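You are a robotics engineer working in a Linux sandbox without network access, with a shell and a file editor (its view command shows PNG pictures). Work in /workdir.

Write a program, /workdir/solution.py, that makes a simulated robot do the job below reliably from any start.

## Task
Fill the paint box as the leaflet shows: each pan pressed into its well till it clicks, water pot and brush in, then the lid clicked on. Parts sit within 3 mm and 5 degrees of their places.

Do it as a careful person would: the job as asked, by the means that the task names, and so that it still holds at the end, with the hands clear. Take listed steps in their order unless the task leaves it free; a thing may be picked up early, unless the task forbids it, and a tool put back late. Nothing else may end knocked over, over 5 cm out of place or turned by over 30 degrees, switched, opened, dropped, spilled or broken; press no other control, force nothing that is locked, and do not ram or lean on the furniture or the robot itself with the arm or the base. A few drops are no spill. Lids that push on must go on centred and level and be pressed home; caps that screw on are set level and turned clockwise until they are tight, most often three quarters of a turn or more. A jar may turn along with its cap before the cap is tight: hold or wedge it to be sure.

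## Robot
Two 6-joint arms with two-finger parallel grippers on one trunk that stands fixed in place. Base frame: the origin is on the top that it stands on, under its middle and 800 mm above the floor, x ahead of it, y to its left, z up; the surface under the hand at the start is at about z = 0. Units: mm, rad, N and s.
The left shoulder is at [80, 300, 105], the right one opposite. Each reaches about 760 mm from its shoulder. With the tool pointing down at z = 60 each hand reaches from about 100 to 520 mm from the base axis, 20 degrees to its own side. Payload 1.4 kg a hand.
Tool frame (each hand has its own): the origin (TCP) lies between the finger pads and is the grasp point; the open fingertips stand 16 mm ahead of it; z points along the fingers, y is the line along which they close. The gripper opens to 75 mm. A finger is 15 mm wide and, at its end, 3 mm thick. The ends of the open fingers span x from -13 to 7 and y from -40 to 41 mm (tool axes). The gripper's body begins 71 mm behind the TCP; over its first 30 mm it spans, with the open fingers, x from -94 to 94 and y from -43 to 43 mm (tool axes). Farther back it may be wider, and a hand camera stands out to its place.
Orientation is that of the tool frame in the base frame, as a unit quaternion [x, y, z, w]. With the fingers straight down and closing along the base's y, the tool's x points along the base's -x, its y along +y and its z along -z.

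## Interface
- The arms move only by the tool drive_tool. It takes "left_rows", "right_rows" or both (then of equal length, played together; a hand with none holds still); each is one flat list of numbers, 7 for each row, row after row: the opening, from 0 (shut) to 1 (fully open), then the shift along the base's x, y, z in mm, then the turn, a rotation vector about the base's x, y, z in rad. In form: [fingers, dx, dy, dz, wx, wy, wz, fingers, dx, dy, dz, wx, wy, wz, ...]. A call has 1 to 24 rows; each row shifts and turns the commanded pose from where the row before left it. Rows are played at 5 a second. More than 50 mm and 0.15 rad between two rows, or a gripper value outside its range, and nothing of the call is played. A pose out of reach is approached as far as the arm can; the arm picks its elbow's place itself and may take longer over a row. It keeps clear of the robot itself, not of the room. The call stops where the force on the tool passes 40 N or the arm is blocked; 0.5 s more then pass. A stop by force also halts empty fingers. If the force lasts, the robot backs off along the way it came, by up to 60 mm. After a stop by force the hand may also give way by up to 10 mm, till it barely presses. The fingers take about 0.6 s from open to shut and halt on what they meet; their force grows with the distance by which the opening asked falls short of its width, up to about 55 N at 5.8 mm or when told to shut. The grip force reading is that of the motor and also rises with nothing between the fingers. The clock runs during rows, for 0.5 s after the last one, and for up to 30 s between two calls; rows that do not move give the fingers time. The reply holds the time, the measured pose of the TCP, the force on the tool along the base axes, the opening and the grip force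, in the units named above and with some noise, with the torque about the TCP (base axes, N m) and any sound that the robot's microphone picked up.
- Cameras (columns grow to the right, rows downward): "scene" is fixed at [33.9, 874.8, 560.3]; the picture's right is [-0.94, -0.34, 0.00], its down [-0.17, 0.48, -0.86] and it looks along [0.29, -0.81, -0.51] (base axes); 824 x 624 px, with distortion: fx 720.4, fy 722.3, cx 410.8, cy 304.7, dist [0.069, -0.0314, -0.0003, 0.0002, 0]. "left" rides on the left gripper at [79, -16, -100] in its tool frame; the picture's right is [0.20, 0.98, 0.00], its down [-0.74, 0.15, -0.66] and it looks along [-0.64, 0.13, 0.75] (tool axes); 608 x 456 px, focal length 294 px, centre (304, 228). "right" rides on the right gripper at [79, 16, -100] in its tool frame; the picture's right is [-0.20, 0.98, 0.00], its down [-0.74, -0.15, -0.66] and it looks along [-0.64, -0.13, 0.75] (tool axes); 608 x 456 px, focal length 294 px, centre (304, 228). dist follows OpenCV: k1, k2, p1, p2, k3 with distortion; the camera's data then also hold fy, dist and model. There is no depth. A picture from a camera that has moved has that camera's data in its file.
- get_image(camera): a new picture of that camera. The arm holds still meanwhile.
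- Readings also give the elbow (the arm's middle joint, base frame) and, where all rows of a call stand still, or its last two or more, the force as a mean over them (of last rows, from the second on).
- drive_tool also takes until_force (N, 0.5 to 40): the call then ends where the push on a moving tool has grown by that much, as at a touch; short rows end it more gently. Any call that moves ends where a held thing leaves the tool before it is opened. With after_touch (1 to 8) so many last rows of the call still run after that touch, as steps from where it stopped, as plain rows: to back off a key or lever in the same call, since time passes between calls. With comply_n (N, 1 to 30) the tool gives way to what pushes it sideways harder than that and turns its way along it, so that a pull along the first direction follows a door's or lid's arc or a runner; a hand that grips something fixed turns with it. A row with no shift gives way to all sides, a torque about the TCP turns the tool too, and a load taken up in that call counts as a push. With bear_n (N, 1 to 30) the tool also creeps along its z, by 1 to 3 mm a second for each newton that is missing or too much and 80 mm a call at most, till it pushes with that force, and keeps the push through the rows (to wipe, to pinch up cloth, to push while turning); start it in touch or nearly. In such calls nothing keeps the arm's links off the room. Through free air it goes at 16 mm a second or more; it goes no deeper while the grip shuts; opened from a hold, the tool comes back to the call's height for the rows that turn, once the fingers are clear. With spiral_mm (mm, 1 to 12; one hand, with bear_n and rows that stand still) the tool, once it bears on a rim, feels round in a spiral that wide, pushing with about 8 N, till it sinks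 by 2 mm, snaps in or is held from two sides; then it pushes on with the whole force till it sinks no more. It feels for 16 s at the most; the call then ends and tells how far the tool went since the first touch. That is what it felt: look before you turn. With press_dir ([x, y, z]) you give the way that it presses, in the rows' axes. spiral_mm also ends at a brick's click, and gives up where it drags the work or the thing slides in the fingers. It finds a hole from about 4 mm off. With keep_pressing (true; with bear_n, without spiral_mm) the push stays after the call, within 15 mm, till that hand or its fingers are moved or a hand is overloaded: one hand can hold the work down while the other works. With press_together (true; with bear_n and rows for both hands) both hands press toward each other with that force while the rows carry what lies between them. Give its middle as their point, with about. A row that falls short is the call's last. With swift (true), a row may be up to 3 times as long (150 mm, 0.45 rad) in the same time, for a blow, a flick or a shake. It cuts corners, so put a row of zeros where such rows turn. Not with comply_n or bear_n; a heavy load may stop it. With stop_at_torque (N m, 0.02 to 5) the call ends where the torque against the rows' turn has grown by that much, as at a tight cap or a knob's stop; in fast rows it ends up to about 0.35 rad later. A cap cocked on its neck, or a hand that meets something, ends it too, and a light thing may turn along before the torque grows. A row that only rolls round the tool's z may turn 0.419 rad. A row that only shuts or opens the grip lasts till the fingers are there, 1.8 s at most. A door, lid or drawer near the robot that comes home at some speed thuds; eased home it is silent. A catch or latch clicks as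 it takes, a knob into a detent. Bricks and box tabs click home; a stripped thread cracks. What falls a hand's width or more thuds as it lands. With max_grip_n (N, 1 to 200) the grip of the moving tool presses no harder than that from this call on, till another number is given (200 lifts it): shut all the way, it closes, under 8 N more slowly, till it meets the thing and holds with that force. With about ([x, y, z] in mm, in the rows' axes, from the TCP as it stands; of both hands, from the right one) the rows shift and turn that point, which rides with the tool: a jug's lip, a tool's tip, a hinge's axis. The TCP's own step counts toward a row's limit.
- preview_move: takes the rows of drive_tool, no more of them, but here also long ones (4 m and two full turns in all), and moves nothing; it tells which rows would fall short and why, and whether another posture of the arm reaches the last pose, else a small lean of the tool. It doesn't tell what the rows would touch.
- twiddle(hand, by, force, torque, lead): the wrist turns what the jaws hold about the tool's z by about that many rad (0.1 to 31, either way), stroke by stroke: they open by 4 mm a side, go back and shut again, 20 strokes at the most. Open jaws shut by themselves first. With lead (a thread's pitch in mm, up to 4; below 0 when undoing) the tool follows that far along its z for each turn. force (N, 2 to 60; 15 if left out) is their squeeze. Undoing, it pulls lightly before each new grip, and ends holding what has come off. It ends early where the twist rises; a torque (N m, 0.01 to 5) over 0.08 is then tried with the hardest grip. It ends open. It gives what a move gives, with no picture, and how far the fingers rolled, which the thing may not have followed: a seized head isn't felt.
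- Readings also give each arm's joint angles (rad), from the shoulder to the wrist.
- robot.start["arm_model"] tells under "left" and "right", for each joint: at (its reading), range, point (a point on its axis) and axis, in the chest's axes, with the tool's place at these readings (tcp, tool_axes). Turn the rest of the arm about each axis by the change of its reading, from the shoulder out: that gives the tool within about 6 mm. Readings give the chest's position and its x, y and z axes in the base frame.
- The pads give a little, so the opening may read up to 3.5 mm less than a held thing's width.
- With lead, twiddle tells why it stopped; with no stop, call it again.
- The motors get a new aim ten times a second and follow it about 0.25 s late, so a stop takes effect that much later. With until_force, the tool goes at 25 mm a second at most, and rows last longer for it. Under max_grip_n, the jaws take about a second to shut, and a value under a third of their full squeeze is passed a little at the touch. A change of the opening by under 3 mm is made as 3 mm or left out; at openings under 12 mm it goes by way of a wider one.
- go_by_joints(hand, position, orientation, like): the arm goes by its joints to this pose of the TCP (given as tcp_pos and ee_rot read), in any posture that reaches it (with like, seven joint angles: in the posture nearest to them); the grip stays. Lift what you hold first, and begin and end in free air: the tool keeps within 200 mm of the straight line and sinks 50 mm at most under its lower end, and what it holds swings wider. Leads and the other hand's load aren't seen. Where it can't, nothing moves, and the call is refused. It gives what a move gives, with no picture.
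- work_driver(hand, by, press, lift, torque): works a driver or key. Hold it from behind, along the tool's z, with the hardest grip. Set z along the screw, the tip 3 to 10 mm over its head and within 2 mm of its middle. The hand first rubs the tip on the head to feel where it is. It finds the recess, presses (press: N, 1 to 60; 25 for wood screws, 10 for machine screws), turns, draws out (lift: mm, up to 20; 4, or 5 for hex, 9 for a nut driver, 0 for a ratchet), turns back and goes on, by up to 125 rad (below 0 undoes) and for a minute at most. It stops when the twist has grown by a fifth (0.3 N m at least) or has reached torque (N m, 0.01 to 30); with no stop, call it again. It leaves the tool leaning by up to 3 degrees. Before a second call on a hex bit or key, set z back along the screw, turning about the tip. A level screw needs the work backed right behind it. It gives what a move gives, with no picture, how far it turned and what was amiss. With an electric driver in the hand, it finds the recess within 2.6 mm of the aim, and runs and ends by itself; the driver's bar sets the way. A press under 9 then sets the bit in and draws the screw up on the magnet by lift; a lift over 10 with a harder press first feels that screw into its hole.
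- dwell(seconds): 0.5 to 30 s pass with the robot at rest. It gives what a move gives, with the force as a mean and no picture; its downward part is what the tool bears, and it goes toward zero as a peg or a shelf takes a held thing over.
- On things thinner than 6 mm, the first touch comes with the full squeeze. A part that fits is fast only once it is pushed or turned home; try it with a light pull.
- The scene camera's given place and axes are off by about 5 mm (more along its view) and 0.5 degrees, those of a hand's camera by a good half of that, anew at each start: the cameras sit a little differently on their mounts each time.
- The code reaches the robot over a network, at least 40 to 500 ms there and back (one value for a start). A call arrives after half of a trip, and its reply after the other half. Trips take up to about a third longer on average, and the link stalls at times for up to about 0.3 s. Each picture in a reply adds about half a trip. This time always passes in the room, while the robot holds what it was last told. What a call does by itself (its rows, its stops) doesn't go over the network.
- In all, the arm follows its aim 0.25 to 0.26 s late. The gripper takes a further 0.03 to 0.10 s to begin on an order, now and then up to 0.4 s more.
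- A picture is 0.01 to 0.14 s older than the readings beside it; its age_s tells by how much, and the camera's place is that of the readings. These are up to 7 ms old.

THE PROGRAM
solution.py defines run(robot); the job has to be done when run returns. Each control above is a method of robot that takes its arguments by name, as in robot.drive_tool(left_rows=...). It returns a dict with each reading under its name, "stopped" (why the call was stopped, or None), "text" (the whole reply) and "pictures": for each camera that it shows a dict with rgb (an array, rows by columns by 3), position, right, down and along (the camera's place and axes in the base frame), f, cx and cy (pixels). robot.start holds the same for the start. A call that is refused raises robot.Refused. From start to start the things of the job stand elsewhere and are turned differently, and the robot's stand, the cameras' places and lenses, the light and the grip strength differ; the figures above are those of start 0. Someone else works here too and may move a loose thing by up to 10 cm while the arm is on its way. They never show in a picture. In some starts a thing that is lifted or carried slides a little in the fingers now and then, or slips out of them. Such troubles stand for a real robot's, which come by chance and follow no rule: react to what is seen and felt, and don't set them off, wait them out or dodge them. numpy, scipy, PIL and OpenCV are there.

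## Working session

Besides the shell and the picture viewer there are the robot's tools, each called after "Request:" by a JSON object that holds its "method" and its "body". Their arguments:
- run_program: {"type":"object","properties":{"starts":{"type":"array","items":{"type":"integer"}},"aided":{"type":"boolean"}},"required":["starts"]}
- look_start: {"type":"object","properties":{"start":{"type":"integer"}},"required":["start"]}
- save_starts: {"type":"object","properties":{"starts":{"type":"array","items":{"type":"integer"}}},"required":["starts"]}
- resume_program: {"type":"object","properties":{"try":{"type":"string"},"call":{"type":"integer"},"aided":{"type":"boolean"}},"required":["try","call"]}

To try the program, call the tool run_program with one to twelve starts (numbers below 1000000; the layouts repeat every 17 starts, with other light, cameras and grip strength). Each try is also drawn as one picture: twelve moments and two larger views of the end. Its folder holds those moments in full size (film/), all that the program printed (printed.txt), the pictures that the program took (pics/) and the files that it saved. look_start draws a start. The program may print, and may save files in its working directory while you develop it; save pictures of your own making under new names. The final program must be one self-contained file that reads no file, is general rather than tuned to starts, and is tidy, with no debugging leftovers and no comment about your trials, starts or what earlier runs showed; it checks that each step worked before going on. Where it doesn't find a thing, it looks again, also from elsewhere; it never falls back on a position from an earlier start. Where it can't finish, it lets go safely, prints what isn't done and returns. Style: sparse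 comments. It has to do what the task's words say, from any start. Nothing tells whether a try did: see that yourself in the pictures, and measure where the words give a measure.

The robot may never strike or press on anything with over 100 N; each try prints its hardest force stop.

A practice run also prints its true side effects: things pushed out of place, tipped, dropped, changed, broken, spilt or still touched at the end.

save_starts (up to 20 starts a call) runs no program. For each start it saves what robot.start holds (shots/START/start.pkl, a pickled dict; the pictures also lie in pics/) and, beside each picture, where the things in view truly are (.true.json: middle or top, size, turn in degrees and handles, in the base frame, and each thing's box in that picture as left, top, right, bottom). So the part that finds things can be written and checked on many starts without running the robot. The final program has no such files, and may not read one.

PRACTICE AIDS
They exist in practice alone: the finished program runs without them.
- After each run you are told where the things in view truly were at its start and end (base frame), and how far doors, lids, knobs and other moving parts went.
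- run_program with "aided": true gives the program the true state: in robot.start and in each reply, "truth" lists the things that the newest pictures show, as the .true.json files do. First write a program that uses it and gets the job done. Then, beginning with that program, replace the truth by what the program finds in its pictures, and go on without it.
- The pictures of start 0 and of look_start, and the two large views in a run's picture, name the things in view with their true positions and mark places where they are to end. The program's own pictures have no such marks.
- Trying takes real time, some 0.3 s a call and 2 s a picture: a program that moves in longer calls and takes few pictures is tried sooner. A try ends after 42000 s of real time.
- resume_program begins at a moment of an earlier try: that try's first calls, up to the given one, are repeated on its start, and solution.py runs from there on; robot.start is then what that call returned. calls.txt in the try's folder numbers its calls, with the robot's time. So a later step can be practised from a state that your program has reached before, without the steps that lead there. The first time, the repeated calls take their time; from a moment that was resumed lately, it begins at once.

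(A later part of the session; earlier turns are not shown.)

```bash
cd /workdir; ls; wc -l src/*; cat mk.sh; cat ed.py
```

```text
__pycache__
boxfit0.py
calls.py
data.py
dev.py
devhooks.py
devlog.py
ed.py
exp1.py
exp2.py
exp3.py
exp4.py
exp5.py
exp6.py
exp7.py
exp8.py
exp9.py
geo.py
grab.py
kin.py
kin_only.py
layouts.py
mk.sh
pics
pics.py
rd.py
runs
shots
solution.py
src
st.py
start0
t1.py
t10.py
t11.py
t12.py
t13.py
t14.py
t15.py
t16.py
t17.py
t18.py
t19.py
t2.py
t20.py
t21.py
t22.py
t23.py
t24.py
t25.py
t26.py
t27.py
t28.py
t29.py
t3.py
t30.py
t31.py
t32.py
t33.py
t34.py
t4.py
t5.py
t6.py
t7.py
t8.py
t9.py
tmp
tools_montage.py
tr.sh
  130 src/a_base.py
  257 src/b_arm.py
  133 src/c_view.py
  196 src/d_box.py
  360 src/e_things.py
  241 src/f_bench.py
  341 src/g_job.py
 1658 total
#!/bin/bash
cd /workdir
if [ "$1" = final ]; then cat src/*.py > solution.py; else cat src/*.py devhooks.py $1 > solution.py; fi
python -m py_compile solution.py
def sub(f,*pairs):
    f='/workdir/src/'+{'a':'a_base','b':'b_arm','c':'c_view','d':'d_box','e':'e_things','f':'f_bench','g':'g_job'}[f]+'.py'
    s=open(f).read()
    for a,b in pairs:
        assert a in s,(f,a)
        s=s.replace(a,b)
    open(f,'w').write(s)
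def between(f,a,b,new):
    f='/workdir/src/'+{'a':'a_base','b':'b_arm','c':'c_view','d':'d_box','e':'e_things','f':'f_bench','g':'g_job'}[f]+'.py'
    s=open(f).read();i=s.index(a);j=s.index(b,i+1) if b else len(s)
    open(f,'w').write(s[:i]+new+s[j:])
```

```bash
cd /workdir; cat src/a_base.py src/b_arm.py
```

```text
"""Fills the paint box: eight pans, the water pot, the brush and the lid. Units: mm, rad, N."""
import collections
import contextlib
import itertools
import re

import cv2
import numpy as np
from scipy.spatial.transform import Rotation

EX, EY, EZ = np.eye(3)


class Trouble(Exception):
    """A step did not work."""


class Lost(Trouble):
    """A search has turned up nothing."""


def pose(p=(0, 0, 0), R=None):
    T = np.eye(4)
    T[:3, 3] = p
    if R is not None:
        T[:3, :3] = R
    return T


def spin(w):
    return Rotation.from_rotvec(w).as_matrix()


def turn(axis, degrees):
    return pose(R=spin(np.asarray(axis, float) * np.radians(degrees)))


def rotvec(R):
    return Rotation.from_matrix(R).as_rotvec()


def turns(axis, degrees):
    return np.array([turn(axis, a) for a in degrees])


def products(A, B):
    return (np.asarray(A)[:, None] @ np.asarray(B)[None]).reshape(-1, 4, 4)


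def inv(T):
    return pose(-T[:3, :3].T @ T[:3, 3], T[:3, :3].T)


def apply(T, P):
    return np.asarray(P, float) @ T[:3, :3].T + T[:3, 3]


def apply_all(poses, P):
    return np.asarray(P, float) @ poses[..., :3, :3].swapaxes(-1, -2) + poses[..., None, :3, 3]


def offset(A, B):
    """Shift and turn, in world axes, that take pose A to pose B."""
    return np.r_[B[:3, 3] - A[:3, 3], rotvec(B[:3, :3] @ A[:3, :3].T)]


def nudged(T, d):
    return pose(T[:3, 3] + d[:3], spin(d[3:]) @ T[:3, :3])


def raised(T, dz):
    return pose((0, 0, dz)) @ T


def drawn_back(T, d):
    return T @ pose((0, 0, -d))


def apart(A, B):
    """How far two poses differ, in mm and degrees."""
    d = offset(A, B)
    return np.array([norm(d[:3]), np.degrees(norm(d[3:]))])


def norm(v):
    return np.linalg.norm(v, axis=-1)


def unit(v):
    return v / np.maximum(norm(v), 1e-9)[..., None]


def heading(T):
    return np.degrees(np.arctan2(T[1, 0], T[0, 0]))


def lean(T):
    return np.degrees(np.arccos(np.clip(T[..., 2, 2], -1, 1)))


def flat(p, degrees):
    return pose(p) @ turn(EZ, degrees)


def ramp(x, low, high):
    return np.clip((x - low) / (high - low), 0, 1)


def corners(low, high):
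    return np.array(list(itertools.product(*zip(low, high))), float)


def ring(radius, z, n=24):
    a = np.arange(n) * 2 * np.pi / n
    return np.c_[radius * np.cos(a), radius * np.sin(a), np.full(n, float(z))]


def box_distance(X, half):
    d = abs(X) - half
    return norm(np.maximum(d, 0)) + np.minimum(d.max(-1), 0)


DOWN = pose(R=np.diag([-1.0, 1, -1]))  # a tool that points down, its camera on the -x side


def picture_pose(picture):
    axes = np.array([picture["right"], picture["down"], picture["along"]], float).T
    return pose(picture["position"], spin(rotvec(axes)))


FINGER = np.array([(8, 0, 14), (8, 2, 14), (-7, 0, 16), (-7, 2, 16), (8, 6, -7), (8, 0, -60), (8, 22, -60),
                   (-90, 0, -60), (-90, 10, -60)], float)  # corners, in the tool's frame with the jaws shut


def hand_points(gap):
    """Points all over the fingers and the underside of the hand."""
    P = []
    for z in (15, 9, 2, -6, -16, -28, -43, -60):
        rear, front = -7 - 1.1 * (15 - z), np.interp(z, (-60, -7, 15), (22, 6, 3))
        for s in np.linspace(0, 1, 3 + (15 - z) // 18):
            thick = front + s * (np.interp(z, (-60, 15), (10, 3)) - front)
            P += [(8 + s * (rear - 8), side * (gap / 2 + thick), z) for side in (1, -1)]
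    P += itertools.product(np.linspace(-94, 94, 9), (-43, -15, 15, 43), [-71])
    return np.array(P + list(itertools.product([100], (-38, 0, 38), (-85, -115))), float)


class Arm:
    """One arm. Its poses are the best estimate of where the tool truly is, not the readings."""

    FRICTION = np.array([5.0, 16.5, 11.0, 9.5, 10.5, 9.5]) * 1e-3  # how far a joint trails its command
    FINE = np.array([2.0, 2.5, 2.5, 2.5, 2.5, 4.0]) * 1e-3  # smaller moves are not tried
    STIFFNESS = np.array([80.0, 80.0, 80.0, 10.0, 10.0, 10.0])  # N m / rad
    LEVER = np.array([1, 1, 1, 200.0, 200.0, 200.0])

    def __init__(self, robot, side):
        self.robot, self.side = robot, side
        self.sign = 1 if side == "left" else -1
        model = robot.start["arm_model"][side]
        chest = pose(robot.start["chest position"], np.array(robot.start["chest axes"], float).T)
        self.used = [i for i, (low, high) in enumerate(model["range"]) if high > low]
        self.zero = np.array(model["at"])[self.used]
        self.low, self.high = np.array(model["range"])[self.used].T
        self.points = apply(chest, model["point"])[self.used]
        self.axes = unit(np.array(model["axis"])[self.used]) @ chest[:3, :3].T
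        self.cross = np.array([np.cross(np.eye(3), a) for a in self.axes])
        self.home = chest @ pose(model["tcp"], spin(rotvec(np.array(model["tool_axes"]).T)))
        self.bias = np.zeros(6)
        self.grip = 1.0
        self.white = np.ones(3)
        self.load = self.width = None  # the thing in the fingers
        self.hold = self.grasped = None  # its pose in the tool's frame: as last seen, and as it was taken
        self.touched = None  # the thing that any click heard belongs to
        self.slack = 0.0  # degrees by which the load's pitch in the fingers may be off
        self.take(robot.start)
        self.command = self.q.copy()
        self.read_mount = inv(self.fk(self.q)) @ picture_pose(robot.start["pictures"][side])
        self.mount = self.read_mount.copy()

    def chain(self, q):
        """The tool's pose, and the joints' axes and places, for one set of joint angles or many."""
        a = np.asarray(q, float) - self.zero
        R, t = np.broadcast_to(np.eye(3), a.shape[:-1] + (3, 3)), np.zeros(a.shape[:-1] + (3,))
        axes, points = [], []
        for i, K in enumerate(self.cross):
            axes.append(R @ self.axes[i])
            points.append(R @ self.points[i] + t)
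            angle = a[..., i, None, None]
            R = R @ (np.eye(3) + np.sin(angle) * K + (1 - np.cos(angle)) * (K @ K))
            t = points[-1] - R @ self.points[i]
        T = np.zeros(a.shape[:-1] + (4, 4))
        T[..., :3, :3], T[..., :3, 3], T[..., 3, 3] = R @ self.home[:3, :3], R @ self.home[:3, 3] + t, 1
        return T, np.stack(axes, -2), np.stack(points, -2)

    def fk(self, q):
        return self.chain(q)[0]

    def jacobian(self, q):
        T, axes, points = self.chain(q)
        return T, np.swapaxes(np.concatenate([np.cross(axes, T[..., None, :3, 3] - points), axes], -1), -1, -2)

    def ik(self, T, q=None):
        """Joint angles for one pose or many, without regard to limits, and how far they miss."""
        shape, T = np.shape(T)[:-2], np.reshape(T, (-1, 4, 4))
        if q is None:
            d = T[:, :2, 3] - 45 * T[:, :2, 0] - 165 * T[:, :2, 2] - self.points[0, :2]
            bearing = np.arctan2(d[:, 1], d[:, 0])
            roll = np.arctan2(T[:, 0, 1], T[:, 1, 1]) + bearing
            q = np.zeros((len(T), 6)) + [0, 0.5, 1.5, 1.1, 1.57, 0]
            q[:, 0] = bearing * self.axes[0, 2]
            q[:, 5] = -((roll + np.pi) % (2 * np.pi) - np.pi) * np.sign(self.axes[5, 2])
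        q, miss, todo = np.zeros((len(T), 6)) + q, np.zeros(len(T)), np.arange(len(T))
        for _ in range(20):
            now, J = self.jacobian(q[todo])
            e = np.c_[T[todo, :3, 3] - now[:, :3, 3], rotvec(T[todo, :3, :3] @ now[:, :3, :3].swapaxes(1, 2))] * self.LEVER
            miss[todo] = norm(e)
            J = J * self.LEVER[:, None]
            step = np.linalg.solve(J.swapaxes(1, 2) @ J + 60 * np.eye(6), J.swapaxes(1, 2) @ e[..., None])[..., 0]
            q[todo] += step * np.minimum(1, 0.4 / np.maximum(abs(step).max(1, keepdims=True), 1e-9))
            todo = todo[miss[todo] > 0.1]
            if not len(todo):
                break
        return q.reshape(shape + (6,)), miss.reshape(shape)

    def solve(self, T, q=None):
        """Readings at which the tool truly has pose T, and their room (rad) to the joints' ends and the robot."""
        q, miss = self.ik(T, None if q is None else q + self.bias)
        q = q - self.bias
        room = np.minimum(q - self.low, self.high - q)
        room[..., 2] = np.minimum(room[..., 2], 0.5 * (q[..., 2] - 0.3))
        return q, np.where(miss < 0.5, np.minimum(room.min(-1), self.elbow_room(q) / 250), -1.0)

    def elbow_room(self, q):
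        """How far the hand stays from the upper arm and from the post in the middle of the stand."""
        T, _, points = self.chain(q)
        X = apply_all(T, [(70, -20 * self.sign, -130), (0, 45, -60), (0, -45, -60), (-110, 40, -70), (-110, -40, -70)])
        shoulder, upper = points[..., 1:2, :], points[..., 2:3, :] - points[..., 1:2, :]
        s = np.clip(((X - shoulder) * upper).sum(-1) / (upper ** 2).sum(-1), 0, 1)
        return np.minimum(norm(X - shoulder - s[..., None] * upper) - 70, norm(X[..., :2]) - 64).min(-1)

    def take(self, reply):
        s = self.side
        read = pose(reply[s + "_tcp_pos"], Rotation.from_quat(reply[s + "_ee_rot"]).as_matrix())
        self.q = self.ik(read, np.array(reply[s + "_joint angles"])[self.used])[0]
        self.gap, self.force = reply[s + "_finger_gap"], norm(reply[s + "_force"])
        self.listen(reply)

    def listen(self, reply):
        for sound in re.findall("snap|click|pop", "".join(re.findall("heard:.*", reply["text"]))) if self.touched else ():
            self.touched.clicked = sound != "pop"

    @property
    def tool(self):
        return self.fk(self.q + self.bias)

    def sync(self):
        """Makes the commanded pose known again; the hand has to be free."""
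        self.command = np.clip(self.q, self.low + 0.03, self.high - 0.03)
        T, like = self.fk(self.command), np.zeros(7)
        like[self.used] = self.command
        with contextlib.suppress(self.robot.Refused):
            self.take(self.robot.go_by_joints(hand=self.side, position=T[:3, 3].tolist(), like=like.tolist(),
                                              orientation=Rotation.from_matrix(T[:3, :3]).as_quat().tolist()))

    def send(self, commands, **options):
        """Plays joint commands, one a row."""
        commands = np.clip(commands, self.low + 0.004, self.high - 0.004)
        poses = self.fk(np.vstack([self.command, commands]))
        rows = []
        for A, B in zip(poses, poses[1:]):
            d = offset(A, B)
            n = int(max(norm(d[:3]) / 48, norm(d[3:]) / 0.145)) + 1
            rows += [[self.grip, *(d / n)]] * n
        for i in range(0, len(rows), 24):
            reply = self.robot.drive_tool(**{self.side + "_rows": np.ravel(rows[i:i + 24]).tolist()}, **options)
            self.take(reply)
            if reply["stopped"] or "out of reach" in reply["text"]:
                self.command = self.q.copy()
                raise Trouble(f"the {self.side} hand was stopped: {reply['stopped'] or 'out of reach'}")
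        self.command = commands[-1]

    def follow(self, path, still=2, efforts=0.0):
        """Runs along readings, each command leading by what the joint's friction will hold back."""
        lead, last, commands = self.command - self.q, self.q, []
        for q in path:
            way = np.sign(q - last)
            most = np.where(abs(q - self.q) < 0.015, 1.8, 1.0) * self.FRICTION
            moving = abs(q - last) > self.FINE
            lead = np.where(moving, way * np.clip(way * lead, self.FRICTION, most), np.clip(lead, -self.FRICTION, self.FRICTION))
            last = np.where(moving, q, last)
            commands.append(last + lead)
        commands = list(np.array(commands) + efforts)
        self.send(commands + commands[-1:] * still)

    def move(self, goal, step=30.0, still=2):
        """Goes straight to a pose."""
        d = offset(self.tool, goal)
        n = int(max(norm(d[:3]) / step, norm(d[3:]) / min(0.12, step / 150))) + 1
        path, room = self.solve(np.array([nudged(self.tool, d * (i + 1) / n) for i in range(n)]), self.q)
        if room.min() < -0.03:
            raise Trouble(f"the {self.side} hand cannot reach")
        self.follow(path, still)

    def rise(self, height):
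        """Lifts the tool, leaning it outward where the reach ends."""
        q = self.at_height(self.q, self.tool[2, 3] + height)
        self.follow(np.linspace(self.q, q, int(height / 9) + 2)[1:])

    def place(self, goal, step=8.0, within=1.2, tries=3):
        """Moves, then trims the readings until they are within so many mm."""
        for _ in range(tries):
            self.move(goal, step)
            d = offset(self.tool, goal)
            if norm(d[:3]) < within and norm(d[3:]) < 0.012 * within:
                break

    def outward(self, point):
        """A frame at the point with its x pointing away from the shoulder."""
        dx, dy = point[:2] - self.points[0, :2]
        return flat(point, np.degrees(np.arctan2(dy, dx)))

    def at_height(self, q, height):
        """Readings for the same pose no lower than a height, leant outward as far as the reach needs."""
        T = self.fk(q + self.bias)
        if T[2, 3] > height - 1:
            return q
        T = raised(T, height - T[2, 3])
        F = self.outward(T[:3, 3])
        options, room = self.solve(np.array([F @ turn(EY, -a) @ inv(F) @ T for a in range(0, 45, 3)]), q)
        return options[np.argmax(np.minimum(room, 0.04))]

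    def route(self, goal, height):
        """Readings that lead up to a height, over and down to the readings given."""
        def between(a, b):
            n = int(max(norm(offset(self.fk(a), self.fk(b))[:3]) / 32, abs(b - a).max() / 0.13)) + 1
            return list(np.linspace(a, b, n + 1)[1:])

        up, over = self.at_height(self.q, height), self.at_height(goal, height)
        way = [self.at_height(q, height - 5) for q in between(up, over)]
        return np.array(between(self.q, up) + [up] + way + [over] + between(over, goal))

    def glide(self, poses, forces, points):
        """Runs along poses, pushing with a force at a point in each."""
        path, room = self.solve(np.array(poses), self.q)
        if room.min() < -0.03:
            raise Trouble(f"the {self.side} hand cannot reach")
        self.follow(path, 2, np.array([self.effort(*each) for each in zip(path, forces, points)]))

    def effort(self, q, force, point):
        """The change of command that makes a blocked tool push with this force at this point."""
        T, J = self.jacobian(q + self.bias)
        return (J[:3] + np.cross(J[3:].T, point - T[:3, 3]).T).T @ force / 1000 / self.STIFFNESS

    def press(self, point, forces):
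        """Pushes down ever harder until the thing it touches clicks, then eases off."""
        rest, push, last = self.command, self.effort(self.q, -EZ, point), 0
        for force in forces:
            if self.touched.clicked or self.force > 31:
                break
            try:
                self.send([rest + push * f for f in ((last + force) / 2, force, force, force)])
            except Trouble:
                return
            last = force
        self.send([rest + push * f for f in np.linspace(last, 0, 5)[1:]])

    def fingers(self, gap, force=None):
        self.grip = float(np.clip(gap / 75, 0, 1))
        self.send([self.command] * (6 if force else 3), **({"max_grip_n": force} if force else {}))

    def look(self):
        reply = self.robot.get_image(camera=self.side)
        self.listen(reply)
        picture = reply["pictures"][self.side]
        self.q = self.ik(picture_pose(picture) @ inv(self.read_mount), self.q)[0]
        return self.view(picture, self.q, self.gap)

    def view(self, picture, q, gap):
        """The picture taken at these readings, with the hand itself marked as hiding the rest."""
        tool = self.fk(q + self.bias)
        view = View(picture, tool @ self.mount, self.white)
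        view.arm, view.q, view.gap = self, q, gap
        for side in (1, -1):
            view.hide(apply(tool, (FINGER + [0, gap / 2, 0]) * [1, side, 1]), 3)
        view.hide(apply(tool, corners((-94, -60, -64), (2, 60, -75))), 3)
        return view
```

```bash
cd /workdir; cat src/g_job.py
```

```text
FORCES = (8, 14, 20, 25, 29, 33)


class Planner:
    """Chooses the hand and the grasp, and a place to put a thing down between where no grasp serves both ends."""

    def __init__(self, bench, thing):
        self.bench, self.thing = bench, thing

    def rate(self, poses, spare, lift, box_top=0.0, tilt=38, wanted=None):
        """Costs of each arm and grasp for the thing at each pose, with the fingers that much wider than it."""
        thing = self.thing
        tools = np.asarray(poses)[:, None] @ thing.grasps
        costs = np.full((2,) + tools.shape[:2], np.inf)
        leaning = 180 - lean(tools)
        i, g = np.nonzero((leaning < tilt) & (True if wanted is None else wanted))
        if not len(i):
            return costs
        widths = np.round([thing.width(k) for k in range(len(thing.grasps))])[g]
        floor = np.minimum([thing.bottom(T) for T in poses], BOARD_TOP)[i]
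        clear = np.zeros(len(i))
        for width in set(widths):
            for k in np.array_split(np.flatnonzero(widths == width), 1 + len(i) // 500):
                X = apply_all(tools[i[k], g[k]], hand_points(width + spare))
                clear[k] = np.minimum(self.bench.room(X, thing, box_top), 2 + X[..., 2] - floor[k, None]).min(-1)
        i, g, clear = i[clear > 0.5], g[clear > 0.5], clear[clear > 0.5]
        for a, arm in enumerate(self.bench.arms if len(i) else ()):
            room = arm.solve(tools[i, g])[1]
            for other in (raised(tools[i, g], lift), drawn_back(tools[i, g], 0.8 * lift)):
                if (room > 0.025).any():
                    room[room > 0.025] = np.minimum(room[room > 0.025], arm.solve(other[room > 0.025])[1] + 0.02)
            reach = norm(tools[i, g, :2, 3] - arm.points[0, :2])
            cost = ((leaning[i, g] / 30) ** 2 + 2 * ramp(-clear, -9, 0) ** 2 + 1.5 * ramp(-room, -0.12, -0.02) ** 2
                    + 6 * ramp(reach, 400, 490))
            costs[a, i, g] = np.where(room > 0.025, cost, np.inf)
        return costs

    def seat_costs(self):
        thing = self.thing
        costs = self.rate(raised(self.bench.box @ thing.seats, max(thing.steps[-1][1], 0)), 5, thing.depth + 0.5 * thing.lift, -7, 26)
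        return costs + (180 - lean(thing.seats[:, None] @ thing.grasps)) / 25

    def plan(self, T):
        """The arm, the grasp, and either a seat in the box or a pose in which to put the thing down."""
        thing = self.thing
        take = self.rate([T], 14, thing.lift)[:, 0] + thing.failures
        seats = self.seat_costs()
        total = take[:, None] + seats + 8 * (lean(T) > 6)  # picked up askew, it sits in the fingers as one cannot quite tell
        if total.min() < 3.5:
            a, s, g = np.unravel_index(total.argmin(), total.shape)
            return self.bench.arms[a], g, thing.seats[s], None
        for attitudes in (thing.rests[:1], thing.rests):
            cost, a, g, release = self.detour(take, seats.min(1), attitudes)
            if cost + 2 < total.min():
                return self.bench.arms[a], g, None, release
            if total.min() < np.inf:
                a, s, g = np.unravel_index(total.argmin(), total.shape)
                return self.bench.arms[a], g, thing.seats[s], None
        raise Trouble(f"there is no way to take the {thing.name}")

    def detour(self, take, seat, attitudes):
        """The best first step of a way to the seat that puts the thing down up to three times."""
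        thing = self.thing
        rests, releases, owner, extra = [], [], [], []
        for spot, yaw, R in itertools.product(self.bench.free_spots(thing), range(0, 360, 45), attitudes):
            upright = lean(R) < 1
            tips = (0,) if len(thing.rests) == 1 else (0, 16, -16, 30, -30) if upright else (0, 16, -16)
            for axis, tip in [(EX, 0)] + list(itertools.product((EX, EY), tips[1:])):
                T = flat(spot, yaw) @ turn(axis, tip) @ R
                releases.append(raised(T, BOARD_TOP - thing.bottom(T)))
                owner.append(len(rests))
                extra.append(abs(tip) / 12 + (not upright))
            T = flat(spot, yaw) @ R
            rests.append(raised(T, BOARD_TOP - thing.bottom(T)))
        if not rests:
            return np.inf, 0, 0, None
        rounds = 2 * (len(attitudes) > 1)
        retake = self.rate(rests, 14, thing.lift, wanted=None if rounds else np.isfinite(seat).any(0))
        leave = self.rate(releases, 10, 20, wanted=None if rounds else np.isfinite(take).any(0)) + np.array(extra)[:, None]
        value = (retake + seat[:, None]).min((0, 2))
        for _ in range(rounds):
            onward = (leave + value[owner, None]).min(1) + 3
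            value = np.minimum(value, (retake + onward[:, None]).min((0, 2)))
        total = take[:, None] + leave + value[owner, None]
        a, r, g = np.unravel_index(total.argmin(), total.shape)
        return total.min(), a, g, releases[r]


class Job:
    def __init__(self, robot):
        self.bench = Bench(robot)

    def stow(self, thing):
        """Brings one thing to its place, starting afresh from a look at it whenever a step has not worked."""
        misses = 0
        for _ in range(12):
            try:
                self.advance(thing)
            except Trouble as trouble:
                print(f"{thing.name}: {trouble}")
                self.recover()
                misses += isinstance(trouble, Lost)
            if thing.seated:
                return
            if misses == 2:
                break
        raise Trouble(f"the {thing.name} could not be put in its place")

    def advance(self, thing):
        bench = self.bench
        T = bench.find(thing)
        if norm(T[:3, 3] - (bench.box @ thing.seat)[:3, 3]) < 12 and self.finish(thing):
            return
        for _ in range(3):
            arm, g, seat, release = Planner(bench, thing).plan(T)
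            thing.failures[bench.arms.index(arm), g] += 0.7
            before, T = T, self.approach(arm, thing, T, g)
            if (apart(before, T) < 12).all():
                break
        else:
            raise Trouble("it does not lie as it seemed to")
        self.pick(arm, thing, T, g)
        if seat is None:
            self.put_down(arm, release)
        else:
            self.insert(arm, seat)
            self.finish(thing, arm)

    def approach(self, arm, thing, T, g):
        """Goes to just short of a grasp, and gives the thing's pose as seen from there."""
        arm.grip = (thing.width(g) + 14) / 75
        self.bench.travel(arm, drawn_back(T @ thing.grasps[g], 0.8 * thing.lift))
        view = arm.look()
        self.bench.notice(view, thing)
        same = thing.fit(view, T, Prior(T, (4, 4, 1.5), 0.3 + 2.5 * np.array([lean(T) > 2, lean(T) > 2, 1])))
        others = [s._replace(T=thing.like(s.T, T)) for s in thing.leads if s.eye is view.eye and s.edges > 1.2 * same.edges]
        best = max(others + [same], key=lambda s: s.edges)
        if best.mark < 0.35:
            raise Trouble("it is not where it was")
        thing.leads = [best]
        return best.T

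    def pick(self, arm, thing, T, g):
        grasp = thing.grasps[g]
        arm.move(drawn_back(T @ grasp, 16), 10)
        arm.place(T @ grasp, 6)
        hold = inv(arm.tool) @ T
        arm.fingers(0, thing.squeeze)
        arm.load = arm.touched = thing
        arm.width, arm.slack, thing.clicked = thing.width(g), 0.4 if lean(T) < 2 else 2.0, False
        arm.hold = arm.grasped = pose((hold[0, 3], 0, hold[2, 3]), grasp[:3, :3].T)
        self.check_grip(arm)
        arm.rise(thing.lift)
        self.check_grip(arm)
        thing.leads = []

    def check_grip(self, arm):
        if not -5 < arm.gap - arm.width < 2.5:
            raise Trouble("the fingers do not hold it as they should")

    def view_load(self, arm):
        """Measures how the thing sits in the fingers, where it may have slid. Gives the picture."""
        self.check_grip(arm)
        thing, view, tool = arm.load, arm.look(), arm.tool

        def fit(hold, shift=(1.5, 0.6, 1.2), pitch=arm.slack, sunk=thing.faint):
            T = tool @ hold
            return thing.fit(view, T, Prior(T, shift, (0.7, pitch, 1.5), tool[:3, :3]), sunk, True)

        best = fit(arm.grasped)
        slides = itertools.product((-5, 0, 5), (0, 4, 8), thing.gives) if best.mark < 0.75 else ()
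        slid = max((fit(pose((x, 0, 12 + z)) @ turn(EY, pitch) @ pose((0, 0, -12)) @ arm.grasped, (3, 0.6, 2.5), 0.4 + 0.2 * abs(pitch))
                    for x, z, pitch in slides), key=lambda s: s.edges, default=best)
        if slid.edges > 1.25 * best.edges and slid.mark > best.mark + 0.12:
            best, arm.grasped = slid, inv(tool) @ slid.T
        if best.mark < 0.3:
            raise Trouble("it cannot be made out in the fingers")
        best = fit(arm.grasped, sunk=-np.inf)
        arm.hold = inv(tool) @ best.T
        for part in thing.parts:
            view.hide(apply(best.T, part.hull), 4)
        return view

    def let_go(self, arm, spare=12):
        thing, T = arm.load, arm.tool @ arm.hold
        arm.load = None
        arm.fingers(arm.width + spare)
        thing.leads = [Sighting(T, 0.5, 0.0, T[:3, 3])]
        arm.move(drawn_back(arm.tool, 14), 7, 0)
        arm.rise(thing.lift)

    def put_down(self, arm, release):
        bench, thing = self.bench, arm.load
        bench.travel(arm, raised(release @ inv(arm.hold), 20))
        bench.notice(self.view_load(arm))
        if bench.room(apply(release, thing.shell())).min() < 3:
            raise Trouble("its new place is taken")
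        arm.move(raised(release, 0.5) @ inv(arm.hold), 5)
        self.let_go(arm)

    def insert(self, arm, seat):
        """Puts the load into its place; where that has not worked, lifts it and tries again."""
        thing, tried = arm.load, []
        while not self.enter(arm, seat, tried):
            if len(tried) == 3:
                raise Trouble("it does not go in")
            arm.rise(thing.depth + 14)
        if thing.clicks:
            arm.press((arm.tool @ arm.hold)[:3, 3], FORCES[:3])
        self.let_go(arm, 5)

    def enter(self, arm, seat, tried):
        """Sets one corner in with a margin, draws it against the walls and lowers the rest. Tells whether it sank."""
        bench, thing = self.bench, arm.load
        box, entries, steps = bench.box, thing.entries(), np.array(thing.steps, float)

        def on_way(k, shift, height, share):
            corner, way, tilt = entries[k]
            return box @ seat @ pose(corner + shift * way + height * EZ, spin(share * tilt)) @ pose(-corner) @ inv(arm.hold)

        def merit(k):
            poses = np.array([on_way(k, steps[0, 0], height, 1) for height in (steps[1, 1], thing.lift)])
            room = bench.room(apply_all(poses, hand_points(arm.gap)), box_top=-3).min()
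            return min(arm.solve(poses)[1].min() * 100, 8) + min(room, 6) - 1.5 * tried.count(k) + bench.random.uniform(0, 0.5)

        k = max(range(len(entries)), key=merit)
        tried.append(k)
        for _ in range(3):
            bench.travel(arm, on_way(k, steps[0, 0], thing.lift, 1))
            before, box = box, bench.sight_box(self.view_load(arm))
            box = bench.find_box(arm) if box is None else box
            if apart(box, before)[0] < 10:
                break
        arm.place(on_way(k, steps[0, 0], thing.depth + 6, 1), 8, 1.5, 2)
        before, box = box, bench.sight_box(self.view_load(arm))
        if box is None or apart(box, before)[0] > 8:
            raise Trouble("the box is not where it was")
        arm.place(on_way(k, *steps[0, :3]), 2, 1.2 if len(steps) > 2 else 0.7)
        rows = np.vstack([np.linspace(a, b, int(b[5]) + 1)[1:] for a, b in zip(steps, steps[1:])])
        corner, way, _ = entries[k]
        swings = apply_all(box @ seat @ turns(EZ, thing.stir * (-1) ** (np.arange(len(rows)) // 2)), [0 * way, unit(way)])
        arm.glide([on_way(k, *row[:3]) for row in rows], (swings[:, 1] - swings[:, 0]) * rows[:, 3:4] - EZ * rows[:, 4:5],
                  apply(box @ seat, corner * np.c_[rows[:, [2, 2]], np.ones(len(rows))]))
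        bench.calibration.loosen()
        self.check_grip(arm)
        miss = offset(on_way(k, *steps[-1, :3]), arm.tool)
        return thing.clicked or miss[2] < 3.2 and norm(miss[:2]) < 8

    def misfit(self, thing, view):
        """How far a thing seems to be from its place in the box, as a share of what is allowed."""
        box = self.bench.sight_box(view, also=thing)
        if box is None:
            return np.inf
        seat = box @ thing.seat
        guesses = [seat] + [seat @ L for L in leanings(6, 4) * (len(thing.gives) > 3)]
        s = max((thing.fit(view, T, Prior(T, *thing.play, seat[:3, :3]), thing.depth - thing.half[2] + 0.5, True)
                 for T in guesses), key=lambda s: s.edges * (1.1 if lean(s.T) < 3 else 1))
        T = thing.like(s.T, seat)
        return (np.r_[abs(apply(inv(seat), T[:3, 3])), apart(T, seat)[1]] / thing.allowed).max() if s.mark > 0.35 else np.inf

    def finish(self, thing, arm=None):
        """Checks that a thing is in its place, and presses it home with the fingertips if it has not clicked."""
        bench = self.bench
        point = apply(bench.box @ thing.seat, thing.aim)
        arm = arm or bench.nearest(point)

        def in_place():
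            return any(self.misfit(thing, bench.see(arm, point, thing.distance, twist)) < 1 + thing.clicked for twist in (0, 50))

        if not in_place():
            return False
        if thing.clicks and not thing.clicked:
            self.push_home(arm, thing)
            if not in_place():
                return False
        thing.seated, thing.leads = True, []
        return True

    def push_home(self, arm, thing):
        bench = self.bench
        top = apply(bench.box @ thing.seat, (0, 0, thing.hull[:, 2].max()))
        options = np.array([drawn_back(arm.outward(top) @ turn(EY, -a) @ DOWN, 15) for a in range(0, 33, 4)])
        goal = options[np.argmax(np.minimum(arm.solve(raised(options, 20))[1], 0.06))]
        arm.grip = 0.1
        bench.travel(arm, raised(goal, 20))
        arm.place(raised(goal, 6))
        arm.move(goal, 3)
        thing.clicked = arm.press(top, thing.forces)
        arm.rise(25)

    def recover(self):
        """Frees the hand at work and puts down what it holds."""
        bench, arm = self.bench, self.bench.busy
        if arm is None:
            return
        thing = arm.load
        if thing and arm.gap < arm.width - 6:
            arm.load = None
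            below = np.r_[arm.tool[:2, 3], BOARD_TOP + thing.height]
            thing.leads = [Sighting(pose(below), 0.45, 0.0, below)]
        with contextlib.suppress(Trouble):
            arm.rise(20)
        arm.sync()
        if arm.load:
            self.set_aside(arm)

    def set_aside(self, arm):
        bench, thing = self.bench, arm.load
        T = arm.tool @ arm.hold
        options = []
        for spot, yaw in itertools.product(bench.free_spots(thing, 12), range(0, 360, 30)):
            for R in (np.eye(4), pose(R=T[:3, :3])):
                release = flat(spot, yaw) @ R
                options.append(raised(release, BOARD_TOP + 1 - thing.bottom(release)) @ inv(arm.hold))
        with contextlib.suppress(Trouble):
            if options:
                options = np.array(options)
                good = np.minimum(arm.solve(raised(options, 20))[1] / 0.04, bench.clearance(arm, raised(options, 12)) / 8)
                goal = options[np.argmax(np.minimum(good, 1) - ramp(180 - lean(options), 30, 50))]
                bench.travel(arm, raised(goal, 20))
                arm.move(goal, 5)
        with contextlib.suppress(Trouble):
            self.let_go(arm)


def run(robot):
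    job = Job(robot)
    bench = job.bench
    try:
        bench.explore()
        for thing in bench.things:
            job.stow(thing)
    except Trouble as trouble:
        print(trouble)
        job.recover()
    with contextlib.suppress(Trouble):
        if bench.busy:
            bench.busy.grip = 1.0
            bench.park(bench.busy)
    left = [thing.name for thing in bench.things if not thing.seated]
    print("Not done: " + ", ".join(left) if left else "The paint box is filled and shut.")
```

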